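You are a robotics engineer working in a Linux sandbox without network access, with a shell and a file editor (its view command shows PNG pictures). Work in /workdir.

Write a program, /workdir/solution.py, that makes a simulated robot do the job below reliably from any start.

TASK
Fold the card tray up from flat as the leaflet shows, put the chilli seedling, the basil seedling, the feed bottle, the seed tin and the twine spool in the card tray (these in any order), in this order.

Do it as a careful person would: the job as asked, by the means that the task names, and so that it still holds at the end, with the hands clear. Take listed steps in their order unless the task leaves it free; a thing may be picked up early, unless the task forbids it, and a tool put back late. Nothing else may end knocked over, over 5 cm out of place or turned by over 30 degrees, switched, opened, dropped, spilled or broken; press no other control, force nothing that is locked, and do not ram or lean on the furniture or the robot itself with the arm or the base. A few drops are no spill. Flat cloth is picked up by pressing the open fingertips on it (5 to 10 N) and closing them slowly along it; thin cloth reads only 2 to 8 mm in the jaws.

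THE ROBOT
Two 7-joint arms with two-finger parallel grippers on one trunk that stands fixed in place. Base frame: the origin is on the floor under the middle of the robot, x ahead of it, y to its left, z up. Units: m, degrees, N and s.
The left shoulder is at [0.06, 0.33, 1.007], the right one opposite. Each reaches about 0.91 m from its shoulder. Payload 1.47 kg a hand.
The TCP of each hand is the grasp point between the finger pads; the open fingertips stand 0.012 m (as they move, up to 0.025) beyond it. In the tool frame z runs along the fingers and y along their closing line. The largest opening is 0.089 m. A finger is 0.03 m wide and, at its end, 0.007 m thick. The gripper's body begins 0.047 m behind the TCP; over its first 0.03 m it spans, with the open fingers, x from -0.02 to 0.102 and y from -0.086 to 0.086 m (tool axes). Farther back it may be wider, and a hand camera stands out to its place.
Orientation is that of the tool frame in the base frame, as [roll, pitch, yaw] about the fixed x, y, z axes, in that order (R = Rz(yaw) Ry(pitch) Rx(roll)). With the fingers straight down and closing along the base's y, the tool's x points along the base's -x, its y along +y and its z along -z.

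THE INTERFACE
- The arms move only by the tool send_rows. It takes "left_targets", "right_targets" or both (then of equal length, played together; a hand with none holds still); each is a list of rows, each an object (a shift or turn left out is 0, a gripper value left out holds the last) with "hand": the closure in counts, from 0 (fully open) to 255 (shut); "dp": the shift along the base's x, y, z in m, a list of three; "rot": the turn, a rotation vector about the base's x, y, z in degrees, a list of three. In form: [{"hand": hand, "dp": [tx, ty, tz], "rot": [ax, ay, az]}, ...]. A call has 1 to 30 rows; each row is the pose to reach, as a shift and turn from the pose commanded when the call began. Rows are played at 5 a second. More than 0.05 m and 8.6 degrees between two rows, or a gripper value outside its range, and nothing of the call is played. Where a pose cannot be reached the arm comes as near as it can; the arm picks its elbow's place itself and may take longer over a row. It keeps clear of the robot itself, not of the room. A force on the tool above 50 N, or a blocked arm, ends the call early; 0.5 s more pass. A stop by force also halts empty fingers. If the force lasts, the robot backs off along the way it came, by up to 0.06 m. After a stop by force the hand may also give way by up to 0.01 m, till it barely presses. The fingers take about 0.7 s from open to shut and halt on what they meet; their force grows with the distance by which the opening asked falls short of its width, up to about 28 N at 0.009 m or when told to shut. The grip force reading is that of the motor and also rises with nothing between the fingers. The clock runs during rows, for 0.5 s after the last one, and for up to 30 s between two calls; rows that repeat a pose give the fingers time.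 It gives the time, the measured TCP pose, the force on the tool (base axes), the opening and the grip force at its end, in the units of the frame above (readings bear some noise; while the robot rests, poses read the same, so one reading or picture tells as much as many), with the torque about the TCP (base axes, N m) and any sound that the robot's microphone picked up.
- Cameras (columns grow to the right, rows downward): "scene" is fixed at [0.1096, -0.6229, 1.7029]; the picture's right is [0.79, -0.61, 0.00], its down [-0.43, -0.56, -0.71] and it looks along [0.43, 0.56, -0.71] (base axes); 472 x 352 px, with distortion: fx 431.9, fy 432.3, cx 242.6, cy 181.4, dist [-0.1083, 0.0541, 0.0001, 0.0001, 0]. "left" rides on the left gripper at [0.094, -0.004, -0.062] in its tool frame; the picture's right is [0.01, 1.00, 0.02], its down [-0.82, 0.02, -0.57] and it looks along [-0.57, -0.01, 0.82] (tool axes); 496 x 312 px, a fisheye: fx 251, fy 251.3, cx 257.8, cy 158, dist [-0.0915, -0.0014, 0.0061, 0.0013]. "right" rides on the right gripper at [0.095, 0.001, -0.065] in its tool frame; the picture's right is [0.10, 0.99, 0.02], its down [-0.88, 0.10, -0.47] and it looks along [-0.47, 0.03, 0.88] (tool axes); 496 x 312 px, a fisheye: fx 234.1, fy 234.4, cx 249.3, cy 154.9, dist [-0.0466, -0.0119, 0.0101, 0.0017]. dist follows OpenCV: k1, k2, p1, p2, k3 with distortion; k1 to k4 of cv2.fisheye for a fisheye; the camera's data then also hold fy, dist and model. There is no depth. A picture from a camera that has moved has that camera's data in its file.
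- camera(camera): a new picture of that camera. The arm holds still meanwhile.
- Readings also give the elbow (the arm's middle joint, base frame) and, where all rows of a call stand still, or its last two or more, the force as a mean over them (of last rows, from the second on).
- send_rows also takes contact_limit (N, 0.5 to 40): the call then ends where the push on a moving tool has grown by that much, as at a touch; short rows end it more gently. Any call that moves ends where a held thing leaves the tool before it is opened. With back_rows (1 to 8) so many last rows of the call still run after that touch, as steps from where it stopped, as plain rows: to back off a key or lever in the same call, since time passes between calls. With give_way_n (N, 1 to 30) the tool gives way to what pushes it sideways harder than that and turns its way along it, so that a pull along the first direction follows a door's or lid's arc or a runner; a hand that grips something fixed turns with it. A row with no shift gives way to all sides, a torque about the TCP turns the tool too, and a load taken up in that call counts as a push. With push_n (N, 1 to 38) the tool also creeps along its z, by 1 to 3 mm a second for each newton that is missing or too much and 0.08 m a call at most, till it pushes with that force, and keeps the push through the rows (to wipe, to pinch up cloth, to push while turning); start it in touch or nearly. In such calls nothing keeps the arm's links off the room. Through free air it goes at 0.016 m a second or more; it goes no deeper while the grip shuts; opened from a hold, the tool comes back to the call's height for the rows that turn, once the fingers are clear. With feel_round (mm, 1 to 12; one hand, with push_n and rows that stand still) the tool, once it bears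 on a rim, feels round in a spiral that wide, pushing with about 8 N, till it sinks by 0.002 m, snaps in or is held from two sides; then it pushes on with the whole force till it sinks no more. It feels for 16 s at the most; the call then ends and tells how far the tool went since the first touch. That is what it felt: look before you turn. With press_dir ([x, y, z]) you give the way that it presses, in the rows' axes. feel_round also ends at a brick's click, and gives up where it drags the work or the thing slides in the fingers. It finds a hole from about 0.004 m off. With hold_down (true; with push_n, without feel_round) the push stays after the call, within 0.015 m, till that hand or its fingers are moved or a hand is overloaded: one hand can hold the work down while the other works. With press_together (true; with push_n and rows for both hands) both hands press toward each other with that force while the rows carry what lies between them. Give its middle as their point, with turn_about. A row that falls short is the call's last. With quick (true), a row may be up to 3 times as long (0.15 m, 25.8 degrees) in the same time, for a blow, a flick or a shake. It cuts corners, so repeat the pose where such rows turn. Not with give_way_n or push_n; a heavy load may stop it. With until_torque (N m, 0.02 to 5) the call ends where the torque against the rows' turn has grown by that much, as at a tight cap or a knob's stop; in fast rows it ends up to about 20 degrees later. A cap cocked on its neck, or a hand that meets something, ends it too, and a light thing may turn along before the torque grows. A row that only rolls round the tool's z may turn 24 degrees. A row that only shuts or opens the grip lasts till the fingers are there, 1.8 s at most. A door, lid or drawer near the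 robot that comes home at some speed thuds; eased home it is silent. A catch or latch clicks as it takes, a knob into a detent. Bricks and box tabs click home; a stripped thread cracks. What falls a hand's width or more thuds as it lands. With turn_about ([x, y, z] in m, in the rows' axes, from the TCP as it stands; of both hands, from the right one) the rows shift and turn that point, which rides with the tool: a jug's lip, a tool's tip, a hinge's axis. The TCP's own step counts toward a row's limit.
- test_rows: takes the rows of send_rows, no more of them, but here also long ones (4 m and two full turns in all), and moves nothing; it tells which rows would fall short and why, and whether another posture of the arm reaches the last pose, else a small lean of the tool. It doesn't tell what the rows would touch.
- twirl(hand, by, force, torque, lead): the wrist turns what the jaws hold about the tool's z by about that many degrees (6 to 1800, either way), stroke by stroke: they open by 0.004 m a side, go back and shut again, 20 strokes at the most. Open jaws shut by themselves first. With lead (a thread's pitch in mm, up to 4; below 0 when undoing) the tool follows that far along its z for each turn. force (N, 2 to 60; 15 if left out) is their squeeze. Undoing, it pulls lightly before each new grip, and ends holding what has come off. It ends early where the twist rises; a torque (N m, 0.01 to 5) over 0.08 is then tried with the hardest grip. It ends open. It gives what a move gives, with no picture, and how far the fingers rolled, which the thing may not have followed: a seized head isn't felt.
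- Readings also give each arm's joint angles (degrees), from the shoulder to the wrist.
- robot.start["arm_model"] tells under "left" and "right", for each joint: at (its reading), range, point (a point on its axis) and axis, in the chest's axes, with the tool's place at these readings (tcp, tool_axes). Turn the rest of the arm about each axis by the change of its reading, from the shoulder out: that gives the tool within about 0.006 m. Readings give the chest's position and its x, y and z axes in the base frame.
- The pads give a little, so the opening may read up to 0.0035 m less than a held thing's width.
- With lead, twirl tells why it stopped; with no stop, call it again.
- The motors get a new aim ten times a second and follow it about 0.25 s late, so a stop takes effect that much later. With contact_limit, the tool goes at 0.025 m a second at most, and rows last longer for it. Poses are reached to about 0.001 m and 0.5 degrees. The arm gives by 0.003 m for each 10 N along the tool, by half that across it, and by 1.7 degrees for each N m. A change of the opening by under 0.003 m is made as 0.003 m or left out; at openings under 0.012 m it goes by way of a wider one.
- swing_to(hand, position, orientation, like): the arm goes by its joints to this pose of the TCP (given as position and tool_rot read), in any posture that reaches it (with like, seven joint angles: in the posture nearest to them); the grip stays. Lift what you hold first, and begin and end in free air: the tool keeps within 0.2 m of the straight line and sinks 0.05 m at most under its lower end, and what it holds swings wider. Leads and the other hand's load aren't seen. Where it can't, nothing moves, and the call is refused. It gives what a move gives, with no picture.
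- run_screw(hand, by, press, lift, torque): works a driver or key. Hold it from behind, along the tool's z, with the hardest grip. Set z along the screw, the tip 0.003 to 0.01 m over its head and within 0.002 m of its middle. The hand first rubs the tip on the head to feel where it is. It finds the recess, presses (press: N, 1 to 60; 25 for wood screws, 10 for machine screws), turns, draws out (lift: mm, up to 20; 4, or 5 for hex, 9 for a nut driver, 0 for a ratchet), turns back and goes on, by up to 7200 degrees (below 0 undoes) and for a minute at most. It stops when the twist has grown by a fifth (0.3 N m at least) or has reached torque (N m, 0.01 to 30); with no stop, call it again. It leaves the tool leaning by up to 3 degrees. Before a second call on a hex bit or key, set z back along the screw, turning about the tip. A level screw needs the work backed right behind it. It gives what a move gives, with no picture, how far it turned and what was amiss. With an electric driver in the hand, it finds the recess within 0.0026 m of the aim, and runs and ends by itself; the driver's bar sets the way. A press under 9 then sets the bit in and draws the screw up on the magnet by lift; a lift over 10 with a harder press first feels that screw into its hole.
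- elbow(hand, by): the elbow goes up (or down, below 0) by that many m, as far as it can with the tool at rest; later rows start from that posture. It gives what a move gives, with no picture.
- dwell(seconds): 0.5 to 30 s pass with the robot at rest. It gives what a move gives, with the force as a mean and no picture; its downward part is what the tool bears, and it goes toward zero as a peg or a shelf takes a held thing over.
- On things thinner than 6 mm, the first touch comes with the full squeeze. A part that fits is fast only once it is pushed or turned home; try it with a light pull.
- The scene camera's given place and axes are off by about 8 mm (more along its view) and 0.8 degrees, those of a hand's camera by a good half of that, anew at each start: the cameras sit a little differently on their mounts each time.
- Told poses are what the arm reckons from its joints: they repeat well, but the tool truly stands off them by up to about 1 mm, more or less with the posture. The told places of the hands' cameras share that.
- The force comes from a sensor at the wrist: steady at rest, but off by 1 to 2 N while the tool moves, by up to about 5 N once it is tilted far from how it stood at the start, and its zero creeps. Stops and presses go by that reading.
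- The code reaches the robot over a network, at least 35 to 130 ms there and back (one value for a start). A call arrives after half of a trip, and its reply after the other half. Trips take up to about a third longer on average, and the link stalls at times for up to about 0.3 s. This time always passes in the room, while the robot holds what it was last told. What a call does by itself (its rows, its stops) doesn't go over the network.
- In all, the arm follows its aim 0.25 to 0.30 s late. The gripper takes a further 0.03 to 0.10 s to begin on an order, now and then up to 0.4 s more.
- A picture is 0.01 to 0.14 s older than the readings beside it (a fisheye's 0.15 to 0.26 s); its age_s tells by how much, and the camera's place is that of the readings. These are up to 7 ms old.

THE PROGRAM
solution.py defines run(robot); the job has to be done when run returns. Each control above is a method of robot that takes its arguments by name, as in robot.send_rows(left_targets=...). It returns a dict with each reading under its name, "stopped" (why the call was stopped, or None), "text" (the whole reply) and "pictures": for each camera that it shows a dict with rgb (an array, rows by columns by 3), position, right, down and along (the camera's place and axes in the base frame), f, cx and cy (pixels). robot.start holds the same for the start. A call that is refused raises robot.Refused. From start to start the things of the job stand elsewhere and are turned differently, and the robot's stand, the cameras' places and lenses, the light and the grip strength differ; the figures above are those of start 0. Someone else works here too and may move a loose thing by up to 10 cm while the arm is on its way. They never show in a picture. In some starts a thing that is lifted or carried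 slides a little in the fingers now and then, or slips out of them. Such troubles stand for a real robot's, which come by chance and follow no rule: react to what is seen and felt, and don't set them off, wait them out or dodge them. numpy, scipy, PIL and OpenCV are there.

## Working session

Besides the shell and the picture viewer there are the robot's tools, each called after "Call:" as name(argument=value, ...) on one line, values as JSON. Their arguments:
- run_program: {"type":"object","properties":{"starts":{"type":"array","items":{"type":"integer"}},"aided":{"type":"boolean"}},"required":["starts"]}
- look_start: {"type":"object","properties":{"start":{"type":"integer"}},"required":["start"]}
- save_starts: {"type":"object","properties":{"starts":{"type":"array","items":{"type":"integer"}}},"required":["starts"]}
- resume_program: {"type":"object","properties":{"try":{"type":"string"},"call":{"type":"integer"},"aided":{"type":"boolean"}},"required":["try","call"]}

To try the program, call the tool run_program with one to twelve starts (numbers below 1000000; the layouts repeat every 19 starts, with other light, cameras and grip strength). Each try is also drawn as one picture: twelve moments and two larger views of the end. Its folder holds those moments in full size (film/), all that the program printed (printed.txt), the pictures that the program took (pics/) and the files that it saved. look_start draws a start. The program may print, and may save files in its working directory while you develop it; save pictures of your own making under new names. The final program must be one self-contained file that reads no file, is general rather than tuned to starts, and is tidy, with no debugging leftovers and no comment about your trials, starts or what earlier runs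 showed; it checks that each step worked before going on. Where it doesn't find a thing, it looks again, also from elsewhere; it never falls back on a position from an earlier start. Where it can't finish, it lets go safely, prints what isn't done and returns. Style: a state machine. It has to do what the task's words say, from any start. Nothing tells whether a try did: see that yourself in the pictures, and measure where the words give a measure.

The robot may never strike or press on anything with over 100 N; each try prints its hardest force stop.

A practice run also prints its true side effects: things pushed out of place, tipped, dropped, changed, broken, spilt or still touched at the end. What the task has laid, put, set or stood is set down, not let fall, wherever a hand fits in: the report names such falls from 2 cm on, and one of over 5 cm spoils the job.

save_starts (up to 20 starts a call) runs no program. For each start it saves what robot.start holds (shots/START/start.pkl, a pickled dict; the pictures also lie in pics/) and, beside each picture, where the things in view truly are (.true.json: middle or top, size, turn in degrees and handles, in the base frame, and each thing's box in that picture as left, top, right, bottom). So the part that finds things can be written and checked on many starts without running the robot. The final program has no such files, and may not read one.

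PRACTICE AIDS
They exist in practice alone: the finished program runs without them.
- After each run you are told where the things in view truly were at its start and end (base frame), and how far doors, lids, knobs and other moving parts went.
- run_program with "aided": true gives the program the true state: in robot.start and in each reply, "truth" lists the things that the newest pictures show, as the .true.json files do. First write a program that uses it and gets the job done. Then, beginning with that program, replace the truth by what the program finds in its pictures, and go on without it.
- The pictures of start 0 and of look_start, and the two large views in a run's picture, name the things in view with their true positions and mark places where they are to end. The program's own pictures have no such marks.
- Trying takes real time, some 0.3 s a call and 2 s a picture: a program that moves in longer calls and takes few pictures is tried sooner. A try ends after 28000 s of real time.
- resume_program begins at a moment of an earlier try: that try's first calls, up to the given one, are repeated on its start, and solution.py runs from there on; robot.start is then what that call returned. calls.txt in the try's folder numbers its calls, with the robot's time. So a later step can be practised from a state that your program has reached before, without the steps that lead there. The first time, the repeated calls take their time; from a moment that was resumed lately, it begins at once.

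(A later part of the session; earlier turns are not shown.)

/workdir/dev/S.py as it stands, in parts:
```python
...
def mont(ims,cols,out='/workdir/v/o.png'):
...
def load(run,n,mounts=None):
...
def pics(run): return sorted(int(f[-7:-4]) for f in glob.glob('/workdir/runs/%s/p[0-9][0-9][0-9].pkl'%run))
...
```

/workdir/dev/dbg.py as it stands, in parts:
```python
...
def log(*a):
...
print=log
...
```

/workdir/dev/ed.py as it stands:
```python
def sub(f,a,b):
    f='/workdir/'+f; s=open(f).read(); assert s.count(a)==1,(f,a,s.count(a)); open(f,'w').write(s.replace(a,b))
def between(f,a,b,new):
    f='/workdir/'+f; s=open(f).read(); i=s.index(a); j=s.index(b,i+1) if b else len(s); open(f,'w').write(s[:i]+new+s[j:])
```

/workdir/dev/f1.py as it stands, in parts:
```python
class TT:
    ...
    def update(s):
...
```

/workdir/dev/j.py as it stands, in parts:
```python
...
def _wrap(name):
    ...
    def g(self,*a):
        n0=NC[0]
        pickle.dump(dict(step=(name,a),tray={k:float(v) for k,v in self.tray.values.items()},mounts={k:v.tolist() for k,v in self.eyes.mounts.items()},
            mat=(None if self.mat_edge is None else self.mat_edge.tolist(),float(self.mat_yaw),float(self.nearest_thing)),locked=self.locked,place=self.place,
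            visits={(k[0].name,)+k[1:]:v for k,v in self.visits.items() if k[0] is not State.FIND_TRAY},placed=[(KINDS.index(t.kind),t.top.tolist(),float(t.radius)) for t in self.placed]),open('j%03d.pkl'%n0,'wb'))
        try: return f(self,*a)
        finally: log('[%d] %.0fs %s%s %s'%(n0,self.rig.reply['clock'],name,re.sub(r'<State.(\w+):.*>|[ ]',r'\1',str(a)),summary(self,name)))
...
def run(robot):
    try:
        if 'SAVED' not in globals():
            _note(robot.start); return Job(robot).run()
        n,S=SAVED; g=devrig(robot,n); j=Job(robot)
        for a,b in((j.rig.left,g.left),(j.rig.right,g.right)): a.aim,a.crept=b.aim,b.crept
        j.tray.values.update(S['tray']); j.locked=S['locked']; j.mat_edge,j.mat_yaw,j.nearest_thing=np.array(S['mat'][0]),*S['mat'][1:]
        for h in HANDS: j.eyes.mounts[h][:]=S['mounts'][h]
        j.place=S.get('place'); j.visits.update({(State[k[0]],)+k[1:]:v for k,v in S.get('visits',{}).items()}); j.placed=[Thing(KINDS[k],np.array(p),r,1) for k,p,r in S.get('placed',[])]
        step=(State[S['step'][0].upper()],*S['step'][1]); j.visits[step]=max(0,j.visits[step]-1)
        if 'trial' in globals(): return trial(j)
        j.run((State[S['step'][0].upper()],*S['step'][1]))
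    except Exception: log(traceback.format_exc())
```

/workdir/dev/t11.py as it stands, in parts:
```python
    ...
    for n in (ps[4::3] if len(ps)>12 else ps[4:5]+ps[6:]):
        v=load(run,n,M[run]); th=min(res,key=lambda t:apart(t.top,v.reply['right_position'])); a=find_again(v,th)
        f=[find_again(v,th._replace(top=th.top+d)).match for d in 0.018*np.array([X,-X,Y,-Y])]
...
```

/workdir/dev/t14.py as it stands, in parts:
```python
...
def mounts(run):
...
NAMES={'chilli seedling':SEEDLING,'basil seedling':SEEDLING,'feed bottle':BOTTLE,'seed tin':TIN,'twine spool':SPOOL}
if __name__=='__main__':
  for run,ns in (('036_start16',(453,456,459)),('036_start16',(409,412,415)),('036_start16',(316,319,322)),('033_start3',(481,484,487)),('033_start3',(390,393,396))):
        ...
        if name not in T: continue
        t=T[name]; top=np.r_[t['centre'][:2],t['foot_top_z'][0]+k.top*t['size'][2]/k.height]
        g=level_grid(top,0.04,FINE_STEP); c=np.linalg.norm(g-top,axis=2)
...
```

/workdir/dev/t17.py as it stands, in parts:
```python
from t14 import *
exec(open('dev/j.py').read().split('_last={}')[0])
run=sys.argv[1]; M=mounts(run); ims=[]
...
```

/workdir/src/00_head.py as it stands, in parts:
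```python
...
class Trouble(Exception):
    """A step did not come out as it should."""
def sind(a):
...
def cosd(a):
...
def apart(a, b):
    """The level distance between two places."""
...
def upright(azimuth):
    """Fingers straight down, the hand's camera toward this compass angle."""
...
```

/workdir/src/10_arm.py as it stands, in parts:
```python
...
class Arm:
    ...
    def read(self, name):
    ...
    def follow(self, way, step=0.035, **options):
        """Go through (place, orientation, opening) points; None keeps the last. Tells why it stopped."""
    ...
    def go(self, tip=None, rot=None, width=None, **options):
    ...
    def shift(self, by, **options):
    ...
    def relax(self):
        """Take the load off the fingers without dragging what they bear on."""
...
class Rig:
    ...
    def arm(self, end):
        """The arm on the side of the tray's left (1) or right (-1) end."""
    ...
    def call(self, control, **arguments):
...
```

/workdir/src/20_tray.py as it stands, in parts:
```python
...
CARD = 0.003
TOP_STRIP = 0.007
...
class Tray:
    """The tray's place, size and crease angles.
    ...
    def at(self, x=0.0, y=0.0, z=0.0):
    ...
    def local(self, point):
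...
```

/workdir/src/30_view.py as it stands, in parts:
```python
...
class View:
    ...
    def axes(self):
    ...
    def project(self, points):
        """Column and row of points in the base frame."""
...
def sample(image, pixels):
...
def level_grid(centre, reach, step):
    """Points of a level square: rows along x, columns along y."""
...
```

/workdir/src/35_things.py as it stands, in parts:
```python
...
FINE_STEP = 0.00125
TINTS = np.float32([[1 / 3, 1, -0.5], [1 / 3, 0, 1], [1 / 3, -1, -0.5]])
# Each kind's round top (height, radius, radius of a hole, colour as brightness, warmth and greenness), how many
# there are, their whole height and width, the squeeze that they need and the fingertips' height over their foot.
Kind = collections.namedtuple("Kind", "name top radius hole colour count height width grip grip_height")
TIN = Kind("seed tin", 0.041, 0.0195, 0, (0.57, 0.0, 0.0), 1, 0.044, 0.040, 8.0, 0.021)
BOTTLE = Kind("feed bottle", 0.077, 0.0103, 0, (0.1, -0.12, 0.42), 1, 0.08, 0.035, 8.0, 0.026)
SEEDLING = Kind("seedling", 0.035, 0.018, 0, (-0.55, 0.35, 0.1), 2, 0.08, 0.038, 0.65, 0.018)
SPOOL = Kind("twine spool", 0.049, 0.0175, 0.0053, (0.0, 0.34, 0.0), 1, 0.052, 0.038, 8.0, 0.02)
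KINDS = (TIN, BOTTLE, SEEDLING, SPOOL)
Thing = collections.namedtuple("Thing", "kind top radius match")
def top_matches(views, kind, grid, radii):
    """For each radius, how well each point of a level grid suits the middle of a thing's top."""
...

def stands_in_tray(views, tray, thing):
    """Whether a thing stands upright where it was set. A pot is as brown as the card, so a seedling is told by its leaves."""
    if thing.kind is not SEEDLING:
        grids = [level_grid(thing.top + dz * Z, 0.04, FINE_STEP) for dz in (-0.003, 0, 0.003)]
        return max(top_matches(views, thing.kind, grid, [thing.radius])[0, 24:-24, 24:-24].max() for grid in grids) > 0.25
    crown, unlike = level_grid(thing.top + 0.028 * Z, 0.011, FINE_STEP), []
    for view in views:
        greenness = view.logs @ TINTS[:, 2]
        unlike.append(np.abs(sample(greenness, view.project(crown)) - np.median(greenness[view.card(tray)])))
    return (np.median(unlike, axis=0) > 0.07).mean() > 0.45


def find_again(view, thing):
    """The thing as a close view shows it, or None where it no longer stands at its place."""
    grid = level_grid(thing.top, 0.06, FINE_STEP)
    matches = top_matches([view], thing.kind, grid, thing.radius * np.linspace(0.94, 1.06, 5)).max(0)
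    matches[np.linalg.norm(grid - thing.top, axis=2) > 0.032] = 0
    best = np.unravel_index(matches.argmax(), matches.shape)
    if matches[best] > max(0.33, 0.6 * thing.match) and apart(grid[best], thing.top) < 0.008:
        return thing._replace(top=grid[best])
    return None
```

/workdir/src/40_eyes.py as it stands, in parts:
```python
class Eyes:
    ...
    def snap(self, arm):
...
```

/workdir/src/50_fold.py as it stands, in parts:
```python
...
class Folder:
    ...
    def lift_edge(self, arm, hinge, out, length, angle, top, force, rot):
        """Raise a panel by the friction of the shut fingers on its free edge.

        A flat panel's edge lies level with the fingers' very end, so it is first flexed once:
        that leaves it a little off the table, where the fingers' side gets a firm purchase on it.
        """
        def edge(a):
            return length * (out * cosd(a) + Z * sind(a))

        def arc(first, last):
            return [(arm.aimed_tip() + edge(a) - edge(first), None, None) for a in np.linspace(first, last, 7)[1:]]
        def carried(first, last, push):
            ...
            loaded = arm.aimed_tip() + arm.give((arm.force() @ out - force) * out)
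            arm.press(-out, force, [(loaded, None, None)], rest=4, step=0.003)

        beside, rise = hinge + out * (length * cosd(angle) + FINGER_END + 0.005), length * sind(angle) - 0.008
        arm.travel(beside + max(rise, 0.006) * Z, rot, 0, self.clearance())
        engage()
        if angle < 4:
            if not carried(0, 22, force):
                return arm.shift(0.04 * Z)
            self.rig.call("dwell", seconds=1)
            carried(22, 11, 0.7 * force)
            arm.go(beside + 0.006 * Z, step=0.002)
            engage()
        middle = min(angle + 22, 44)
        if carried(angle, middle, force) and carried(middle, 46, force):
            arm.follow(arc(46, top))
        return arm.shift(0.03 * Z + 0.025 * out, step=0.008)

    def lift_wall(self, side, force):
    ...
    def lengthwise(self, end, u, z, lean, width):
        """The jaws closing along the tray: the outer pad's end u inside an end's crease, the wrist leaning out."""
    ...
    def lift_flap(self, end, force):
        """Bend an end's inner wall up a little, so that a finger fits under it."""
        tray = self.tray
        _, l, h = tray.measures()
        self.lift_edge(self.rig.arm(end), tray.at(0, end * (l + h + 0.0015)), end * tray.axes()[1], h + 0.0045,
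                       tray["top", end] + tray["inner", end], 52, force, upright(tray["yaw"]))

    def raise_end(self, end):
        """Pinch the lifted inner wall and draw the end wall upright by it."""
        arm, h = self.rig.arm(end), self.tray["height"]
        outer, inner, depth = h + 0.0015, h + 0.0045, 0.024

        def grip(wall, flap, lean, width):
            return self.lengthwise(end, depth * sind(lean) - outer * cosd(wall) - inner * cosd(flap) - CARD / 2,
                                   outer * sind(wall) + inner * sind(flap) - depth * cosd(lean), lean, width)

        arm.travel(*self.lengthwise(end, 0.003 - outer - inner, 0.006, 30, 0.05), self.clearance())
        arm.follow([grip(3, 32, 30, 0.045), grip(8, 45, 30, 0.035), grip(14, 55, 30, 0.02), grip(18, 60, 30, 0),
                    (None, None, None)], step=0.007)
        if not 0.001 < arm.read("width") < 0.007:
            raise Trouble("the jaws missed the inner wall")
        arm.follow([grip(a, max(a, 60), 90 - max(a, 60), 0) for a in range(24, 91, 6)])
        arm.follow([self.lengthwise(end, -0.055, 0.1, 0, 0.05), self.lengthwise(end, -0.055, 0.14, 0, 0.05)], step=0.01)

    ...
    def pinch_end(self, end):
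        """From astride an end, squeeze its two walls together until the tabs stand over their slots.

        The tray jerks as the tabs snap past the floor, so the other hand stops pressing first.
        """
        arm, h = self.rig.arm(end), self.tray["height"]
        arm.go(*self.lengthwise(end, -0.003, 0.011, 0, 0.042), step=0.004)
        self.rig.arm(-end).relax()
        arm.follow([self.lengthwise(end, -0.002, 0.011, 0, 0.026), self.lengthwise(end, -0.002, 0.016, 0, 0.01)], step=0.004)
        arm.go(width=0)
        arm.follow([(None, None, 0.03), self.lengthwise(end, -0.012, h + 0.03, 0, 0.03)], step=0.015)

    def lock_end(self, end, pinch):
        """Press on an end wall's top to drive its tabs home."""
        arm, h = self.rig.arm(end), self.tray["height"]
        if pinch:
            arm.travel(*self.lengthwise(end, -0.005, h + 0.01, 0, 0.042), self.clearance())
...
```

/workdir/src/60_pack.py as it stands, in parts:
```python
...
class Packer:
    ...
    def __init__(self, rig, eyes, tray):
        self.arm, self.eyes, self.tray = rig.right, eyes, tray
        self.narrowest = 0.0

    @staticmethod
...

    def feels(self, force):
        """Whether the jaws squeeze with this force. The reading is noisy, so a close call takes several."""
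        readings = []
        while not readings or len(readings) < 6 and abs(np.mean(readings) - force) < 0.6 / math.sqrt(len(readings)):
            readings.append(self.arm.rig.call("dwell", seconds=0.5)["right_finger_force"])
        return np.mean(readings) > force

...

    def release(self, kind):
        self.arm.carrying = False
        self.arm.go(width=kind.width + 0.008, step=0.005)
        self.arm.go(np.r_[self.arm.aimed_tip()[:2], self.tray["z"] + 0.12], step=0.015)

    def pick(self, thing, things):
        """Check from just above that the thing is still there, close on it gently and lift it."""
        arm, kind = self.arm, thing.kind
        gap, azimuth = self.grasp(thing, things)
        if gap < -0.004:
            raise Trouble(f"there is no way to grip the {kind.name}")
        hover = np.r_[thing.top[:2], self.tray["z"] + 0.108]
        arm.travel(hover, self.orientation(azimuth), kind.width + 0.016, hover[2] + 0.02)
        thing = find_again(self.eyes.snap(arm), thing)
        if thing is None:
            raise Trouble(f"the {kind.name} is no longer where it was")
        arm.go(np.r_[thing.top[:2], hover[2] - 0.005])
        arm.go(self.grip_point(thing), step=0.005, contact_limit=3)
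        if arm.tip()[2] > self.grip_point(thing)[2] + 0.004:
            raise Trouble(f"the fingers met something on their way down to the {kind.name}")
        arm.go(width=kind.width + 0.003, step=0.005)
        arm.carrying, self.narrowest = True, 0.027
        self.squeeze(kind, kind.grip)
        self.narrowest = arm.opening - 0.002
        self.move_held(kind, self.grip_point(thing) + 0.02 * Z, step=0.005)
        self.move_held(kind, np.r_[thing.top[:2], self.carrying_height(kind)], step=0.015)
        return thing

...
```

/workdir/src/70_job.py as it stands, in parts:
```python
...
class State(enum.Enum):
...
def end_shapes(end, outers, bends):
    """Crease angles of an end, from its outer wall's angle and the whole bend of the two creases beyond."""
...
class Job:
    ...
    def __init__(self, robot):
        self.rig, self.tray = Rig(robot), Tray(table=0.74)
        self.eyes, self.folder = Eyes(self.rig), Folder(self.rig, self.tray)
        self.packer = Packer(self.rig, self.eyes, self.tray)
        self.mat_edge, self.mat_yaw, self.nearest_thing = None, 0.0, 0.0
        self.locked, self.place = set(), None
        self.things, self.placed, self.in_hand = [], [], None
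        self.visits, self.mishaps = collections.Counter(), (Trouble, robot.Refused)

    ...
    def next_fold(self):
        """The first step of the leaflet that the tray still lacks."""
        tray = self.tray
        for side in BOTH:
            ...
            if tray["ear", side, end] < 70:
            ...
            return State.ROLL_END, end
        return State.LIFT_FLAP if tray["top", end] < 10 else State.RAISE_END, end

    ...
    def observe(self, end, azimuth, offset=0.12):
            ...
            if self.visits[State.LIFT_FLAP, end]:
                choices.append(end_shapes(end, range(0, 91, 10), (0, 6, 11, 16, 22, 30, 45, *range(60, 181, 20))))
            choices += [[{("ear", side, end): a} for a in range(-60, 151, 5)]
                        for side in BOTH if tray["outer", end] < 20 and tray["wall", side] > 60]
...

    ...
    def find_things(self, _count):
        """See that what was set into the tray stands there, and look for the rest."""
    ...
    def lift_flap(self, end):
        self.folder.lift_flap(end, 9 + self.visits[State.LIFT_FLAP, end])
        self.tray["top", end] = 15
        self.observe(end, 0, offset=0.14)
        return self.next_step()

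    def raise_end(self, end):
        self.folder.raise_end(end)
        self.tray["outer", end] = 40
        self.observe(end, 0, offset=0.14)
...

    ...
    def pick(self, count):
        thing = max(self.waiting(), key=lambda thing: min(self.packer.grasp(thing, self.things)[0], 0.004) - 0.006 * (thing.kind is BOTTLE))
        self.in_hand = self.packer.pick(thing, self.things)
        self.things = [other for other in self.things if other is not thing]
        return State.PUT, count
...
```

```bash
cd /workdir/dev && python3 - <<'E'
from ed import *
sub('src/50_fold.py','''        """Raise a panel by the friction of the shut fingers on its free edge.
''','''        """Raise a panel by the friction of the shut fingers on its free edge; tells whether they felt it come along.
''')
sub('src/50_fold.py','''                return arm.shift(0.04 * Z)
''','''                arm.shift(0.04 * Z)
                return False
''')
sub('src/50_fold.py','''        if carried(angle, middle, force) and carried(middle, 46, force):
            arm.follow(arc(46, top))
        return arm.shift(0.03 * Z + 0.025 * out, step=0.008)
''','''        lifted = carried(angle, middle, force) and carried(middle, 46, force)
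        if lifted:
            arm.follow(arc(46, top))
        arm.shift(0.03 * Z + 0.025 * out, step=0.008)
        return lifted
''')
sub('src/50_fold.py','''        self.lift_edge(self.rig.arm(end), tray.at(0, end * (l + h + 0.0015)), end * tray.axes()[1], h + 0.0045,
                       tray["top", end] + tray["inner", end], 52, force, upright(tray["yaw"]))''','''        return self.lift_edge(self.rig.arm(end), tray.at(0, end * (l + h + 0.0015)), end * tray.axes()[1], h + 0.0045,
                              max(0, tray["top", end] + tray["inner", end] - 8), 58, force, upright(tray["yaw"]))''')
sub('src/70_job.py','''        self.locked, self.place = set(), None
''','''        self.locked, self.place, self.flap_lifted = set(), None, False
''')
sub('src/70_job.py','''State.LIFT_FLAP if tray["top", end] < 10 else State.RAISE_END, end''','''State.RAISE_END if self.flap_lifted else State.LIFT_FLAP, end''')
sub('src/70_job.py','''        self.folder.lift_flap(end, 9 + self.visits[State.LIFT_FLAP, end])
        self.tray["top", end] = 15
''','''        self.flap_lifted = self.folder.lift_flap(end, 9 + self.visits[State.LIFT_FLAP, end])
        self.tray["top", end] = 16 * self.flap_lifted
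''')
sub('src/70_job.py','''        self.folder.raise_end(end)
''','''        self.flap_lifted = False
        self.folder.raise_end(end)
''')
sub('dev/j.py',"place=self.place,","place=self.place,flap=bool(self.flap_lifted),")
sub('dev/j.py',"j.place=S.get('place');","j.place=S.get('place'); j.flap_lifted=S.get('flap');")
E
cd ..; cat > dev/t18.py <<'E'
from t14 import *
import re
for run in sorted(glob.glob('runs/060*')):
    run=run[5:]; L=open('runs/%s/full.txt'%run).read().split('\n'); C={int(l.split()[0]):l for l in L if l[:1].isdigit()}; out=[]
    for end in (-1,1):
        n=[int(re.match(r'## \[(\d+)',l)[1]) for l in L if 'lift_flap(%d'%end in l][0]
        s=pickle.load(open('runs/%s/j%03d.pkl'%(run,n),'rb')); t=Tray(0); t.values.update(s['tray'])
        p=np.array(re.search(r'p\[(.*?)\]',C[n+4])[1].split(),float)
        out.append('%.1f'%((abs(t.local(p)[1])-0.006-t['length']/2-2*t['height'])*1e3))
        m=[int(re.match(r'## \[(\d+)',l)[1]) for l in L if 'raise_end(%d'%end in l]
        if m: out.append(' '.join(re.findall(r'%swt=\d+'%'.lr'[end],C[m[0]-1]+C[m[0]+1])))
    print(run,*out)
E
python3 dev/t18.py
```

```text
060_start114007 3.2 rwt=13 rwt=13 2.5 lwt=19 lwt=19
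060_start133008 2.4 rwt=14 rwt=14 3.2 lwt=17 lwt=17
060_start19000 2.8 rwt=14 rwt=14 2.1 lwt=17 lwt=17
060_start209014 2.7 rwt=14 rwt=14 3.6 lwt=13 lwt=13
060_start228015 2.0 rwt=12 rwt=12 2.8 lwt=14 lwt=14
060_start247017 1.1 rwt=14 rwt=14 1.4
060_start266018 2.9 rwt=15 rwt=15 2.6 lwt=19 lwt=19
060_start285003 3.3 rwt=22 rwt=22 3.3 lwt=25 lwt=25
060_start304004 2.7 rwt=16 rwt=16 2.8 lwt=19 lwt=19
060_start323009 3.3 rwt=18 rwt=18 2.4 lwt=17 lwt=17
060_start342013 3.0 rwt=14 rwt=14 3.0 lwt=20 lwt=20
060_start361016 2.8 rwt=18 rwt=18 2.8 lwt=16 lwt=16
```

```bash
cd /workdir/dev && python3 - <<'E'
from ed import *
sub('src/50_fold.py','0.003 - outer - inner, 0.006, 30','-outer - inner, 0.006, 30')
E
cd ..; cat > dev/t19.py <<'E'
from t14 import *
import re
from multiprocessing import Pool
def cases(run):
    L=open('runs/%s/log.txt'%run).read().split('\n'); P=pics(run); M=mounts(run); out=[]
    for l in L:
        if ' pick(' in l:
            n=int(re.match(r'\[(\d+)',l)[1]); hv=[p for p in P if n<p<=n+4]
            if not hv: continue
            v=load(run,hv[0],M); vs=[load(run,p,M) for p in P if p<=n][-3:]
            pos=np.array(v.reply['right_position']); name=min([k for k in NAMES if k in v.T],key=lambda k:apart(v.T[k]['centre'],pos))
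            z=pickle.load(open('runs/%s/j%03d.pkl'%(run,n),'rb'))['tray']['z']
            th=min(find_things(vs,np.r_[pos[:2],z],0.06),key=lambda t:apart(t.top,pos),default=None)
            if th is None: continue
            t=v.T[name]; k=NAMES[name]; top=np.r_[t['centre'][:2],t['foot_top_z'][0]+k.top*t['size'][2]/k.height]
            out.append((run,hv[0],name,KINDS.index(th.kind),th.top,th.radius,th.match,top))
    return out
if __name__=='__main__':
    runs=[r[5:] for r in sorted(glob.glob('runs/060*')+glob.glob('runs/057*'))]
    C=sum(Pool(8).map(cases,runs),[]); pickle.dump(C,open('dev/hover.pkl','wb')); print(len(C))
E
nproc; time python3 dev/t19.py; cat > dev/t20.py <<'E'
from t14 import *
C=pickle.load(open('dev/hover.pkl','rb')); R=collections.defaultdict(list); ims=[]
for run,n,name,k,top,r,m,true in C:
    v=load(run,n,mounts(run)); th=Thing(KINDS[k],top,r,m)
    grid=level_grid(top,0.06,FINE_STEP); ms=top_matches([v],th.kind,grid,r*np.linspace(.94,1.06,5)).max(0); ms[np.linalg.norm(grid-top,axis=2)>0.032]=0
    b=np.unravel_index(ms.argmax(),ms.shape); ok=find_again(v,th) is not None
    R[name].append((ms[b],ms[b]/m,apart(grid[b],top)*1e3,apart(top,true)*1e3,apart(grid[b],true)*1e3,(top[2]-true[2])*1e3))
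    if not ok:
        print(run,n,name[:6],'m%.2f'%m,np.round(R[name][-1],2)); c=v.project(top).astype(int)
        if not ims or ims[-1][0]!=run: ims.append((run,cv2.resize(v.rgb[max(0,c[1]-60):,c[0]-60:][:120,:120].astype('u1'),(240,240))))
for k in R: print(k,np.percentile(R[k],[0,50,100],axis=0).round(2).T.tolist())
if ims: mont([i[1] for i in ims],6)
E
python3 dev/t20.py
```

```text
2
120
057_start19000 676 feed b m0.74 [0.41 0.56 1.77 0.7  1.37 3.59]
057_start76005 393 feed b m0.54 [  0.17   0.31  18.92  76.35  71.19 -28.24]
057_start95006 548 chilli m0.38 [0.31 0.82 0.   0.55 0.55 1.43]
060_start19000 426 chilli m0.45 [ 0.45  1.    9.01  1.13 10.11  0.18]
060_start19000 448 chilli m0.44 [ 0.46  1.05  9.01  1.35 10.31  0.18]
060_start19000 470 chilli m0.45 [ 0.45  0.99  9.01  1.1  10.11  0.18]
060_start304004 564 feed b m0.77 [0.3  0.39 6.25 1.3  7.42 1.35]
060_start304004 586 feed b m0.77 [0.3  0.39 6.25 1.12 7.22 1.35]
060_start304004 608 feed b m0.80 [0.3  0.38 6.25 0.83 6.74 1.35]
060_start304004 630 feed b m0.78 [0.29 0.38 7.6  0.05 7.6  1.35]
060_start304004 652 feed b m0.78 [0.3  0.38 6.25 1.3  7.51 1.35]
060_start304004 674 feed b m0.77 [0.3  0.39 6.25 1.17 7.19 1.35]
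060_start342013 444 basil  m0.44 [ 0.4   0.91 13.75  0.85 14.07 -0.36]
seed tin [[0.75, 0.87, 0.95], [0.93, 0.99, 1.06], [0.0, 1.25, 2.8], [0.25, 1.22, 2.32], [0.0, 0.72, 2.6], [-1.55, 1.55, 3.55]]
twine spool [[0.56, 0.67, 0.76], [0.98, 1.17, 1.34], [0.0, 0.0, 1.77], [0.11, 0.87, 2.19], [0.16, 0.93, 2.19], [0.43, 2.8, 4.43]]
chilli seedling [[0.31, 0.45, 0.62], [0.7, 0.9, 1.37], [0.0, 1.25, 9.01], [0.21, 1.15, 1.98], [0.11, 1.33, 10.31], [-1.57, 0.44, 2.54]]
basil seedling [[0.36, 0.47, 0.63], [0.75, 1.01, 1.41], [0.0, 1.25, 13.75], [0.35, 1.11, 2.03], [0.07, 1.23, 14.07], [-1.73, -0.04, 2.0]]
feed bottle [[0.17, 0.69, 0.82], [0.31, 0.9, 1.22], [0.0, 1.25, 18.92], [0.05, 0.83, 76.35], [0.28, 1.29, 71.19], [-28.24, 2.08, 4.03]]
real	1m11.265s
user	2m12.334s
sys	0m4.957s
```

View /workdir/v/o.png

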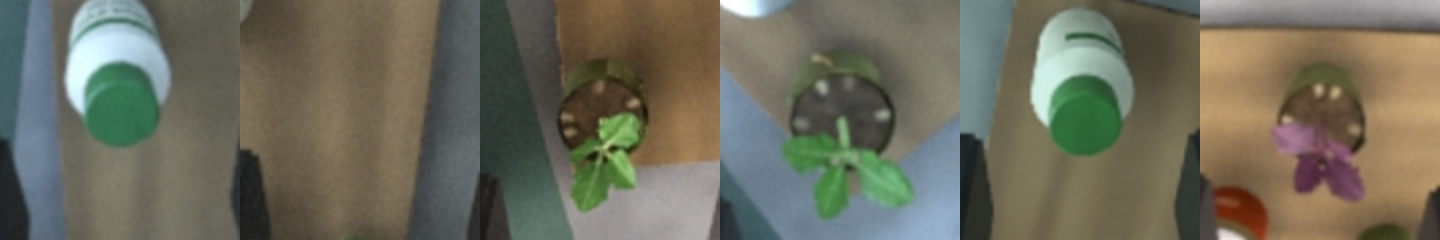

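```bash
cd /workdir && cat > dev/t20.py <<'E'
from t14 import *
C=pickle.load(open('dev/hover.pkl','rb')); R=collections.defaultdict(list); N=collections.defaultdict(list); rng=np.random.default_rng(0)
def local(v,th,top):
    return max(top_matches([v],th.kind,level_grid(top+dz*Z,0.03,FINE_STEP),th.radius*np.linspace(.9,1.1,5))[:,22:-22,22:-22].max() for dz in(-.004,-.002,0,.002))
for run,n,name,k,top,r,m,true in C:
    if apart(top,true)>0.02: continue
    v=load(run,n,mounts(run)); th=Thing(KINDS[k],top,r,m); x=local(v,th,top); R[name].append((x,x/m))
    if x/m<0.72: g=level_grid(top,0.005,FINE_STEP); print(run,n,name,x,m,r,((sample(v.logs,v.project(g))-v.exposure)@TINTS).mean((0,1)))
    row=[]
    for d in (0.01,0.02,0.04):
        a=rng.uniform(0,360); row.append(local(v,th,top+d*np.array([cosd(a),sind(a),0]))/m)
    N[name].append(row)
for k in R: print(k,np.percentile(R[k],[0,50,100],axis=0).round(2).T.tolist(),np.percentile(N[k],[50,90,100],axis=0).round(2).T.tolist())
E
python3 dev/t20.py
```

```text
057_start19000 676 feed bottle 0.42970287334919166 0.737851448212375 0.008961 [-0.2765 -0.4056  0.5238]
057_start76005 415 chilli seedling 0.32571134151448583 0.5231447270518191 0.019403999999999994 [-0.2572  0.2803  0.1462]
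060_start19000 638 feed bottle 0.460675873488762 0.7169153180594163 0.008961 [-0.2718 -0.4013  0.5145]
060_start209014 537 feed bottle 0.5107010020457178 0.7549794260720276 0.008961 [-0.2602  0.1428  0.509 ]
060_start304004 564 feed bottle 0.2629619576533324 0.7716517840552226 0.010567799999999999 [-0.4139 -0.187   0.6941]
060_start304004 586 feed bottle 0.22900729318766688 0.7660153510942713 0.0100322 [-0.4358 -0.1831  0.7039]
060_start304004 608 feed bottle 0.25109221428636563 0.7950720150978097 0.0100322 [-0.4196 -0.1831  0.6931]
060_start304004 630 feed bottle 0.2452060384595842 0.7793232624928537 0.0100322 [-0.4283 -0.1843  0.693 ]
060_start304004 652 feed bottle 0.26267075050513833 0.7831034849575925 0.0100322 [-0.4172 -0.1855  0.6957]
060_start304004 674 feed bottle 0.24953241212347485 0.7692149583232335 0.010567799999999999 [-0.4157 -0.1882  0.691 ]
seed tin [[0.75, 0.87, 0.95], [0.93, 1.0, 1.07]] [[0.27, 0.42, 0.57], [0.04, 0.14, 0.23], [0.02, 0.1, 0.16]]
twine spool [[0.59, 0.68, 0.77], [1.03, 1.18, 1.37]] [[0.21, 0.3, 0.36], [0.12, 0.23, 0.3], [0.08, 0.15, 0.2]]
chilli seedling [[0.33, 0.45, 0.62], [0.62, 0.93, 1.43]] [[0.47, 0.78, 0.92], [0.14, 0.34, 0.54], [0.06, 0.23, 0.34]]
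basil seedling [[0.35, 0.48, 0.65], [0.79, 1.04, 1.41]] [[0.37, 0.71, 0.79], [0.19, 0.41, 0.67], [0.09, 0.27, 0.34]]
feed bottle [[0.23, 0.7, 0.83], [0.3, 0.92, 1.23]] [[0.11, 0.46, 0.66], [0.01, 0.1, 0.17], [0.01, 0.05, 0.14]]
```

```bash
cd /workdir && cat > dev/t21.py <<'E'
from t14 import *
C=pickle.load(open('dev/hover.pkl','rb')); R=collections.defaultdict(list)
for run,n,name,k,top,r,m,true in C:
    if apart(top,true)>0.02: continue
    K=KINDS[k]; M=mounts(run); P=[p for p in pics(run) if p<=n][-4:]
    for p in P:
        v=load(run,p,M); g=level_grid(top,0.02,FINE_STEP); c=np.linalg.norm(g-top,axis=2)<0.8*K.radius
        if sample(v.clear,v.project(g)).min()<1: continue
        cols=((sample(v.logs,v.project(g))-v.exposure)@TINTS)[c]
        R[K.name,p==n].append([*np.median(cols,axis=0),np.exp(-0.5*(((cols-K.colour)/[0.35,0.22,0.2])**2).sum(1)).mean()*2.5])
for k in sorted(R): print(k,np.percentile(R[k],[0,10,50,90,100],axis=0).round(2).T.tolist())
E
python3 dev/t21.py
```

```text
('feed bottle', False) [[-0.15, -0.07, 0.09, 0.21, 0.41], [-0.39, -0.32, -0.15, -0.0, 0.14], [0.21, 0.27, 0.45, 0.65, 0.71], [0.79, 1.11, 1.97, 2.38, 2.48]]
('feed bottle', True) [[-0.43, -0.42, -0.28, -0.17, -0.14], [-0.41, -0.3, -0.16, -0.03, 0.14], [0.41, 0.43, 0.5, 0.7, 0.7], [0.28, 0.32, 1.0, 1.56, 1.94]]
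('seed tin', False) [[0.13, 0.43, 0.62, 0.75, 0.87], [-0.25, -0.12, -0.0, 0.08, 0.14], [-0.04, -0.02, 0.0, 0.06, 0.1], [1.17, 1.5, 2.08, 2.36, 2.47]]
('seed tin', True) [[0.05, 0.23, 0.41, 0.48, 0.54], [-0.24, -0.16, -0.01, 0.09, 0.15], [-0.05, -0.02, 0.01, 0.07, 0.11], [0.85, 1.21, 1.82, 2.16, 2.18]]
('seedling', False) [[-0.72, -0.63, -0.52, -0.39, -0.29], [-0.05, 0.1, 0.31, 0.48, 0.57], [-0.16, -0.05, 0.03, 0.11, 0.39], [0.56, 0.94, 1.41, 1.83, 1.99]]
('seedling', True) [[-0.67, -0.57, -0.48, -0.4, -0.34], [0.09, 0.1, 0.31, 0.47, 0.54], [-0.08, -0.05, 0.02, 0.08, 0.17], [0.72, 0.83, 1.2, 1.5, 1.73]]
('twine spool', False) [[-0.2, -0.09, 0.0, 0.08, 0.2], [0.1, 0.12, 0.31, 0.48, 0.55], [-0.05, -0.03, 0.03, 0.06, 0.08], [1.36, 1.42, 2.07, 2.31, 2.37]]
('twine spool', True) [[-0.24, -0.16, -0.12, -0.04, 0.03], [0.1, 0.12, 0.31, 0.47, 0.55], [-0.05, -0.03, 0.03, 0.05, 0.07], [1.2, 1.26, 1.99, 2.21, 2.27]]
```

```bash
cd /workdir/dev && python3 - <<'E'
from ed import *
sub('src/35_things.py','(0.1, -0.12, 0.42)','(-0.03, -0.14, 0.48)')
between('src/35_things.py','def stands_in_tray','    crown, unlike','''def match_at(views, thing, cells):
    """How well a thing's top suits the views within some grid cells of its place."""
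    grids = [level_grid(thing.top + dz * Z, (24 + cells) * FINE_STEP, FINE_STEP) for dz in (-0.004, -0.002, 0, 0.002)]
    radii = thing.radius * np.linspace(0.9, 1.1, 5)
    return max(top_matches(views, thing.kind, grid, radii)[:, 24:-24, 24:-24].max() for grid in grids)


def stands_in_tray(views, tray, thing):
    """Whether a thing stands upright where it was set. A pot is as brown as the card, so a seedling is told by its leaves."""
    if thing.kind is not SEEDLING:
        return match_at(views, thing, 8) > 0.25
''')
between('src/35_things.py','def find_again',None,'')
sub('src/60_pack.py','''        thing = find_again(self.eyes.snap(arm), thing)
        if thing is None:
            raise Trouble(f"the {kind.name} is no longer where it was")
        arm.go(np.r_[thing.top[:2], hover[2] - 0.005])
''','''        confirmed = self.doubted is not None and apart(self.doubted.top, thing.top) < 0.004
        if not confirmed and match_at([self.eyes.snap(arm)], thing, 2) < 0.5 * thing.match:
            self.doubted = thing
            raise Trouble(f"the {kind.name} does not seem to be where it was")
''')
sub('src/60_pack.py','''        self.narrowest = 0.0
''','''        self.narrowest = 0.0  # the jaws close no further once they are under this opening
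        self.doubted = None  # a thing that a close view missed: finding it there once more settles that it is there
''')
sub('src/60_pack.py','''step=0.015)
        return thing
''','''step=0.015)
''')
sub('src/70_job.py','''        self.in_hand = self.packer.pick(thing, self.things)
''','''        self.in_hand = thing
        self.packer.pick(thing, self.things)
''')
E
cd ..; tail -5 src/35_things.py | cat -A | cut -c1-60; grep -B3 -A6 "not in the jaws" runs/060_start323009/log.txt | cut -c1-150; grep -n -E "lock_end|click" runs/060_start{323009,114007}/log.txt | cut -c1-130
```

```text
        greenness = view.logs @ TINTS[:, 2]$
        unlike.append(np.abs(sample(greenness, view.project(
    return (np.median(unlike, axis=0) > 0.07).mean() > 0.45$
$
$
[416] 896s find_things(1,) ool1.00 tin0.87 tle0.77 ing0.46 ing0.40
  [456] right ['heard: thud', 'stopped in row 1 (right hand): the held thing left the tool; the commanded pose is now the measured one']
[434] 942s pick(1,) twine spool w0.0460 0.1N
While picking a thing up: the seedling is not in the jaws
[463] 977s find_things(1,) ool1.00 tin0.86 tle0.79 ing0.44 ing0.39
[481] 989s pick(1,) twine spool w0.0541 0.1N
While picking a thing up: the seedling is no longer where it was
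[485] 1024s find_things(1,) ool1.00 tin0.87 tle0.78 ing0.44 ing0.42
[503] 1059s pick(1,) seedling w0.0304 1.7N
[521] 1079s put(1,) 
runs/060_start323009/log.txt:27:[274] 590s lock_end(-1,) e0.5,-0.4,-0.1 rwt=-1(70) riw=0(109) s0.95
runs/060_start323009/log.txt:30:  [309] right ['heard: click, click', "stopped in row 9 (right hand): the force on the tool change
runs/060_start323009/log.txt:31:[301] 660s lock_end(-1,) e0.0,0.5,-0.4 rwt=88 riw=92 s0.91
runs/060_start323009/log.txt:36:  [363] left ['heard: click, click']
runs/060_start323009/log.txt:37:[362] 772s lock_end(1,) e0.2,0.9,0.2 lwt=88 liw=92 s0.95
runs/060_start114007/log.txt:25:  [242] right ['heard: click, click', "stopped in row 7 (right hand): the force on the tool change
runs/060_start114007/log.txt:26:[240] 518s lock_end(-1,) e0.4,-0.9,0.0 rwt=88 riw=92 s0.93
runs/060_start114007/log.txt:33:[323] 686s lock_end(1,) e0.4,0.5,1.2 s0.94
runs/060_start114007/log.txt:34:  [338] left ['heard: click, click', "stopped in row 8 (left hand): the force on the tool changed 
runs/060_start114007/log.txt:35:[331] 709s lock_end(1,) e0.5,0.5,0.2 lwt=88 liw=92 s0.96
```

```bash
cd /workdir; sed -n 24,31p runs/060_start323009/log.txt | cut -c1-120; dev/rl 060_start323009 266 310 | sed -E 's/bw=[0-9]* fw=[0-9]* //' | awk '$1<281 || $1>289' | cut -c1-100; dev/rl 060_start114007 315 329 | sed -E 's/bw=[0-9]* fw=[0-9]* //; s/riw.*//' | cut -c1-100;  dev/fl 060_start323009 446 457 | cut -c1-90
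```

```text
[244] 537s lift_flap(-1,) e0.5,0.1,-0.2 rwt=16 s0.95
[255] 552s raise_end(-1,) e0.3,0.1,-0.1 row=41(87) s0.90
[262] 578s roll_end(-1,) e0.1,0.6,0.1 fw=90 row=90 rwt=88(69) riw=92(109) rfe=100(90) s0.88
[274] 590s lock_end(-1,) e0.5,-0.4,-0.1 rwt=-1(70) riw=0(109) s0.95
[282] 615s slide((0.14,0.28),) e1.4,0.1,0.3 at [0.5594 0.1621] -18 row=79(90) rwt=-6(70) riw=-4(108) s0.85
[293] 634s hold(1,0) e0.0,-1.5,-0.0 row=90 rwt=88(70) riw=72(108) s0.74
  [309] right ['heard: click, click', "stopped in row 9 (right hand): the force on the tool changed by as much as was as
[301] 660s lock_end(-1,) e0.0,0.5,-0.4 rwt=88 riw=92 s0.91
266 right t=565.7 z0.7946 F[0.3, -1.3, 1.2] w0.0421 g0.3 | riw=28 row=88 rwt=78 
267 right t=568.4 z0.7545 F[0.5, 1.9, 0.2] w0.0424 g0.9 | riw=46 row=88 rwt=98 
268 left t=569.6 z0.7492 F[-2.9, -0.5, 6.0] w0.0 g16.9 | riw=45 row=88 rwt=98 
269 right t=572.0 z0.7591 F[2.3, 2.7, -3.4] w0.012 g5.0 | low=3 riw=108 row=90 rwt=70 [0.546, 0.238,
270 right t=573.1 z0.7577 F[2.2, 2.5, -4.3] w0.0109 g20.7 | low=3 riw=109 row=90 rwt=70 [0.545, 0.23
271 right t=575.9 z0.8293 F[0.2, -0.5, -0.5] w0.0299 g0.0 | riw=109 row=90 rwt=69 
272 right t=577.4 p[0.5161 0.1022 0.9224] F[0.4, -0.2, -0.5] w0.0889 g0.1 | riw=109 row=90 rwt=69 
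273 dwell right t=578.5 p[0.5163 0.1022 0.9234] F[0.1, -0.5, 0.0] w0.0889 g0.1 | riw=109 row=90 rwt=
275 right t=581.2 z0.8133 F[0.0, -0.3, 0.0] w0.0 g18.9 | riw=109 row=90 rwt=69 
276 right t=583.3 z0.8035 F[-0.2, -1.1, 0.3] w0.0 g19.2 | riw=109 row=90 rwt=70 ["stopped in row 7 (
277 right t=584.7 z0.8032 F[0.3, -0.9, 10.0] w0.0 g17.1 | riw=109 row=90 rwt=70 
278 right t=586.0 z0.803 F[-0.8, -2.8, 20.1] w0.0 g17.3 | riw=109 row=90 rwt=70 
279 right t=587.2 z0.8039 F[-0.1, -1.4, 1.2] w0.0 g18.6 | riw=109 row=90 rwt=70 
280 right t=589.1 p[0.514  0.1021 0.9235] F[0.0, -1.0, 0.3] w0.0889 g0.1 | riw=109 row=90 rwt=70 
290 left t=611.4 z0.7459 F[0.6, -0.6, 2.6] w0.0 g17.0 | riw=108 row=90 rwt=70 
291 left t=613.8 p[0.5696 0.1631 0.9228] F[-0.5, -0.2, -0.4] w0.0889 g0.1 | riw=108 row=90 rwt=70 
292 dwell right t=614.9 p[ 0.4201 -0.2192  0.9435] F[0.0, -0.2, 0.2] w0.0889 g0.1 | riw=108 row=90 r
294 left t=619.0 z0.8132 F[-0.4, -0.1, 0.1] w0.0 g18.8 | riw=108 row=90 rwt=70 
295 left t=625.6 z0.7531 F[-0.7, -0.2, 0.2] w0.0 g19.2 | riw=108 row=90 rwt=70 
296 left t=627.0 z0.7496 F[-0.7, -0.1, 0.9] w0.0 g16.8 | riw=108 row=90 rwt=70 ["stopped in row 4 (l
297 left t=628.8 z0.7489 F[-1.8, 0.0, 21.3] w0.0 g17.0 | riw=108 row=90 rwt=70 
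298 left t=630.3 z0.7487 F[-1.2, 0.8, 29.2] w0.0 g16.7 | riw=108 row=90 rwt=70 
299 right t=632.7 p[0.5203 0.0361 0.9233] F[0.5, -0.4, -0.1] w0.0889 g0.0 | riw=108 row=90 rwt=70 
300 dwell right t=633.8 p[0.5201 0.0364 0.9238] F[0.3, -0.4, -0.1] w0.0889 g0.1 | riw=108 row=90 rwt
302 right t=638.1 z0.809 F[0.3, -0.7, -0.3] w0.0421 g0.0 | riw=108 row=90 rwt=70 
303 right t=641.6 z0.7544 F[0.4, -0.5, 0.5] w0.0421 g0.0 | riw=108 row=90 rwt=70 
304 left t=642.8 z0.7493 F[-1.4, -0.4, 5.5] w0.0 g16.6 | riw=108 row=90 rwt=70 
305 right t=645.2 z0.7587 F[1.2, 1.8, -1.8] w0.0112 g1.9 | riw=108 row=90 rwt=70 [0.558, 0.162, 0.74
306 right t=646.8 z0.7585 F[1.2, 0.7, -1.8] w0.0091 g16.1 | riw=110 row=90 rwt=70 
307 right t=649.2 z0.8294 F[-0.1, -0.5, -0.1] w0.0296 g0.0 | riw=104 row=90 rwt=76 
308 right t=650.5 z0.8141 F[0.5, -0.6, 0.0] w0.0 g18.4 | riw=103 row=90 rwt=76 
309 right t=652.8 z0.8029 F[0.0, -0.5, 0.5] w0.0 g18.6 | riw=98 row=90 rwt=81 ['heard: click, click'
310 right t=654.0 z0.8022 F[0.2, -0.5, 10.0] w0.0 g16.3 | riw=98 row=90 rwt=81 
315 left t=661.2 z0.7948 F[-0.8, 1.0, 1.6] w0.0421 g0.0 | liw=34 low=88 lwt=75 
316 left t=664.6 z0.7562 F[-0.9, -2.9, -1.7] w0.0424 g1.5 | liw=46 low=88 lwt=98 
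317 right t=665.8 z0.7517 F[-0.1, 0.4, 3.1] w0.0 g22.5 | liw=46 low=88 lwt=97 
318 left t=668.3 z0.7608 F[0.3, -1.7, -3.2] w0.0111 g17.9 | liw=109 low=90 lwt=70 
319 left t=669.7 z0.7602 F[-0.3, 0.3, -2.6] w0.0108 g24.0 | liw=109 low=90 lwt=70 
320 left t=672.2 z0.8315 F[-0.1, 0.2, 0.1] w0.0297 g0.0 | liw=109 low=90 lwt=69 
321 left t=673.7 p[0.445  0.3219 0.9256] F[0.1, 0.5, 0.3] w0.0888 g0.0 | liw=109 low=90 lwt=69 
322 dwell right t=674.8 z0.7517 F[-0.1, -0.6, 4.6] w0.0 g21.7 | liw=109 low=90 lwt=69 
324 left t=677.3 z0.8151 F[0.0, 0.0, 0.2] w0.0 g21.7 | liw=109 low=90 lwt=69 
325 left t=679.3 z0.8059 F[0.0, 0.6, 1.0] w0.0 g21.6 | liw=109 low=90 lwt=69 
326 left t=680.5 z0.8054 F[-0.1, -0.9, 10.9] w0.0 g22.0 | liw=109 low=90 lwt=70 
327 left t=681.7 z0.8055 F[-1.7, 0.7, 22.4] w0.0 g21.8 | liw=109 low=90 lwt=70 
328 left t=682.7 z0.8059 F[-0.8, 0.2, 1.6] w0.0 g22.0 | liw=109 low=90 lwt=70 
329 left t=685.3 p[0.4426 0.3251 0.9253] F[0.0, 0.3, -0.1] w0.0888 g0.0 | liw=109 low=90 lwt=70 
446 dwell right t=922.4 p[ 0.5097 -0.1905  0.7659] F[-0.2, 0.2, -0.3] w0.0343 g1.4 | bw=89
447 right t=924.1 p[ 0.5097 -0.1904  0.7861] F[0.2, 0.0, -0.3] w0.0343 g0.4 | bw=89 fw=89 
448 dwell right t=925.2 p[ 0.5096 -0.1905  0.7857] F[0.1, -0.1, -0.3] w0.0343 g1.0 | bw=89
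449 right t=927.0 p[ 0.5095 -0.1908  0.8663] F[0.0, 0.1, -0.1] w0.0343 g0.7 | bw=89 fw=89 
450 dwell right t=928.1 p[ 0.5096 -0.1911  0.866 ] F[-0.1, 0.0, -0.1] w0.0343 g0.1 | bw=89
451 dwell right t=929.2 p[ 0.5096 -0.1911  0.866 ] F[-0.1, 0.0, 0.0] w0.0343 g0.2 | bw=89 
452 dwell right t=930.3 p[ 0.5096 -0.1911  0.866 ] F[0.0, 0.0, 0.0] w0.0343 g0.3 | bw=89 f
453 dwell right t=931.4 p[ 0.5096 -0.1911  0.866 ] F[0.0, 0.1, -0.1] w0.0343 g0.5 | bw=89 
454 dwell right t=932.5 p[ 0.5096 -0.1911  0.866 ] F[0.0, 0.0, 0.0] w0.0343 g0.1 | bw=89 f
455 dwell right t=933.6 p[ 0.5096 -0.1911  0.866 ] F[-0.1, 0.1, -0.1] w0.0343 g0.5 | bw=89
456 right t=935.4 p[ 0.5096 -0.1909  0.8665] F[0.1, -0.4, 0.6] w0.032 g1.8 | bw=89 fw=89 l
457 dwell right t=936.5 p[ 0.5098 -0.1908  0.8664] F[-0.1, -0.2, 0.4] w0.0299 g0.0 | bw=89
```

```bash
cd /workdir; for r in runs/060*; do grep -B1 -E "^[0-9]+ send_rows .* w0\.0(29[0-9]|3|30[0-9]) g0" $r/full.txt | grep -E " w0.0(0|1)[0-9]* g" | sed -E 's/.* w([0-9.]*) g([0-9.]*).*/\1:\2/' | tr '\n' ' '; echo -n '| '; done
cd dev; python3 - <<'E'
from ed import *
between('src/60_pack.py','''    def feels(self''','''    def release(self''','''    def feels(self):
        """Whether the jaws bear on something. The reading is noisy, so a close call takes several."""
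        force, readings = 0.45, []
        while not readings or len(readings) < 6 and abs(np.mean(readings) - force) < 0.5 / math.sqrt(len(readings)):
            readings.append(self.arm.rig.call("dwell", seconds=0.5)["right_finger_force"])
        return np.mean(readings) > force

    def close_on(self, kind):
        """Feel for a thing's width and close a little beyond it, for a thin pot stands no more."""
        def bears_at(width):
            self.arm.go(width=width + 0.0056)  # the jaws make no fine steps, so each opening is reached from a wider one
            self.arm.go(width=width)
            return self.feels()

        self.arm.carrying = True
        for width in np.arange(kind.width + 0.002, 0.027, -0.0015):
            if bears_at(width) and bears_at(width - 0.002):
                break

    def move_held(self, kind, tip, rot=None, **options):
        """Move a held thing, and feel whether it is still there whenever the arm stops. Tells whether it met something."""
        for _ in range(5):
            stopped = self.arm.go(tip, rot, **options)
            loose = "left the tool" in self.arm.rig.reply["text"]
            if not self.feels():
                self.release(kind)
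                raise Trouble(f"the {kind.name} is not in the jaws")
            if not loose:
                return bool(stopped)
        raise Trouble(f"the arm keeps stopping with the {kind.name} in hand")

''')
between('src/60_pack.py','''        arm.go(width=kind.width + 0.003, step''','''        self.move_held(kind, self.grip''','''        self.close_on(kind)
''')
sub('src/60_pack.py','''        self.narrowest = 0.0  # the jaws close no further once they are under this opening
''','')
sub('src/35_things.py',"height and width, the squeeze that they need and the","height and width, and the")
sub('src/35_things.py',"width grip grip_height","width grip_height")
sub('src/35_things.py',"0.040, 8.0,","0.040,"); sub('src/35_things.py',"0.035, 8.0,","0.035,"); sub('src/35_things.py',"0.038, 8.0,","0.038,"); sub('src/35_things.py',"0.038, 0.65,","0.038,")
E
```

```text
0.0057:0.0 0.0035:3.5 0.0097:27.7 0.0108:24.0 0.0092:25.1 | 0.0048:0.0 0.0045:0.2 0.0096:28.1 0.0096:24.4 | 0.0044:0.1 0.0053:0.1 0.0092:22.8 0.0097:22.4 | 0.0041:0.2 0.0043:0.2 0.0092:27.0 0.0097:26.6 | 0.0052:0.1 0.0049:0.0 0.0093:14.1 0.0093:27.6 | 0.0049:0.7 0.0056:0.1 0.0092:13.7 | 0.0044:0.0 0.0056:0.3 0.0092:27.9 | 0.0052:0.5 0.0052:0.4 0.0092:19.8 0.0108:19.7 | 0.0051:0.0 0.0048:0.2 0.0095:22.9 | 0.0052:0.4 0.0047:0.2 0.0109:20.7 0.0091:16.1 0.0091:20.8 | 0.0048:0.5 0.0044:0.4 0.01:22.3 0.0096:27.7 | 0.0055:0.1 0.0048:0.6 0.0097:27.8 0.0097:24.3 | 
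```

```bash
cd /workdir/dev; python3 - <<'E'
from ed import *
between('src/50_fold.py','''        self.rig.arm(-end).relax()''','''        arm.follow([(None, None, 0.03)''','''        for _ in range(3):
            self.rig.arm(-end).relax()
            arm.follow([(None, None, 0.026), self.lengthwise(end, -0.002, 0.011, 0, 0.026)][arm.opening > 0:]
                       + [self.lengthwise(end, -0.002, 0.016, 0, 0.01)], step=0.004)
            arm.go(width=0)
            if arm.read("width") < TOP_STRIP + CARD + 0.0003:
                break
''')
sub('src/50_fold.py','''            arm.follow([(None, None, 0.026), self.lengthwise(end, -0.002, 0.011, 0, 0.026)][arm.opening > 0:]
                       + [self.lengthwise(end, -0.002, 0.016, 0, 0.01)], step=0.004)
            arm.go(width=0)
            if arm.read("width") < TOP_STRIP + CARD + 0.0003:
                break
        arm.follow([(None, None, 0.03), self.lengthwise(end, -0.012, h + 0.03, 0, 0.03)], step=0.015)
''','''            arm.follow([self.lengthwise(end, -0.002, 0.011, 0, 0.026), self.lengthwise(end, -0.002, 0.016, 0, 0.01)], step=0.004)
            arm.go(width=0)
            thickness = arm.read("width")
            arm.go(width=0.03, step=0.015)
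            if thickness < TOP_STRIP + CARD + 0.0003:
                break
        arm.go(*self.lengthwise(end, -0.012, h + 0.03, 0, 0.03), step=0.015)
''')
sub('src/70_job.py','''                choices.append(end_shapes(end, range(0, 91, 10), (0, 6, 11, 16, 22, 30, 45, *range(60, 181, 20))))
''','''                choices.append(end_shapes(end, range(0, 71, 10), (0, 6, 11, 16, 22, 30, 45, 60))
                               + end_shapes(end, range(0, 91, 10), range(80, 181, 20)))
''')
E
cd ..; dev/mk dev/j.py
```

```text
(no output)
```

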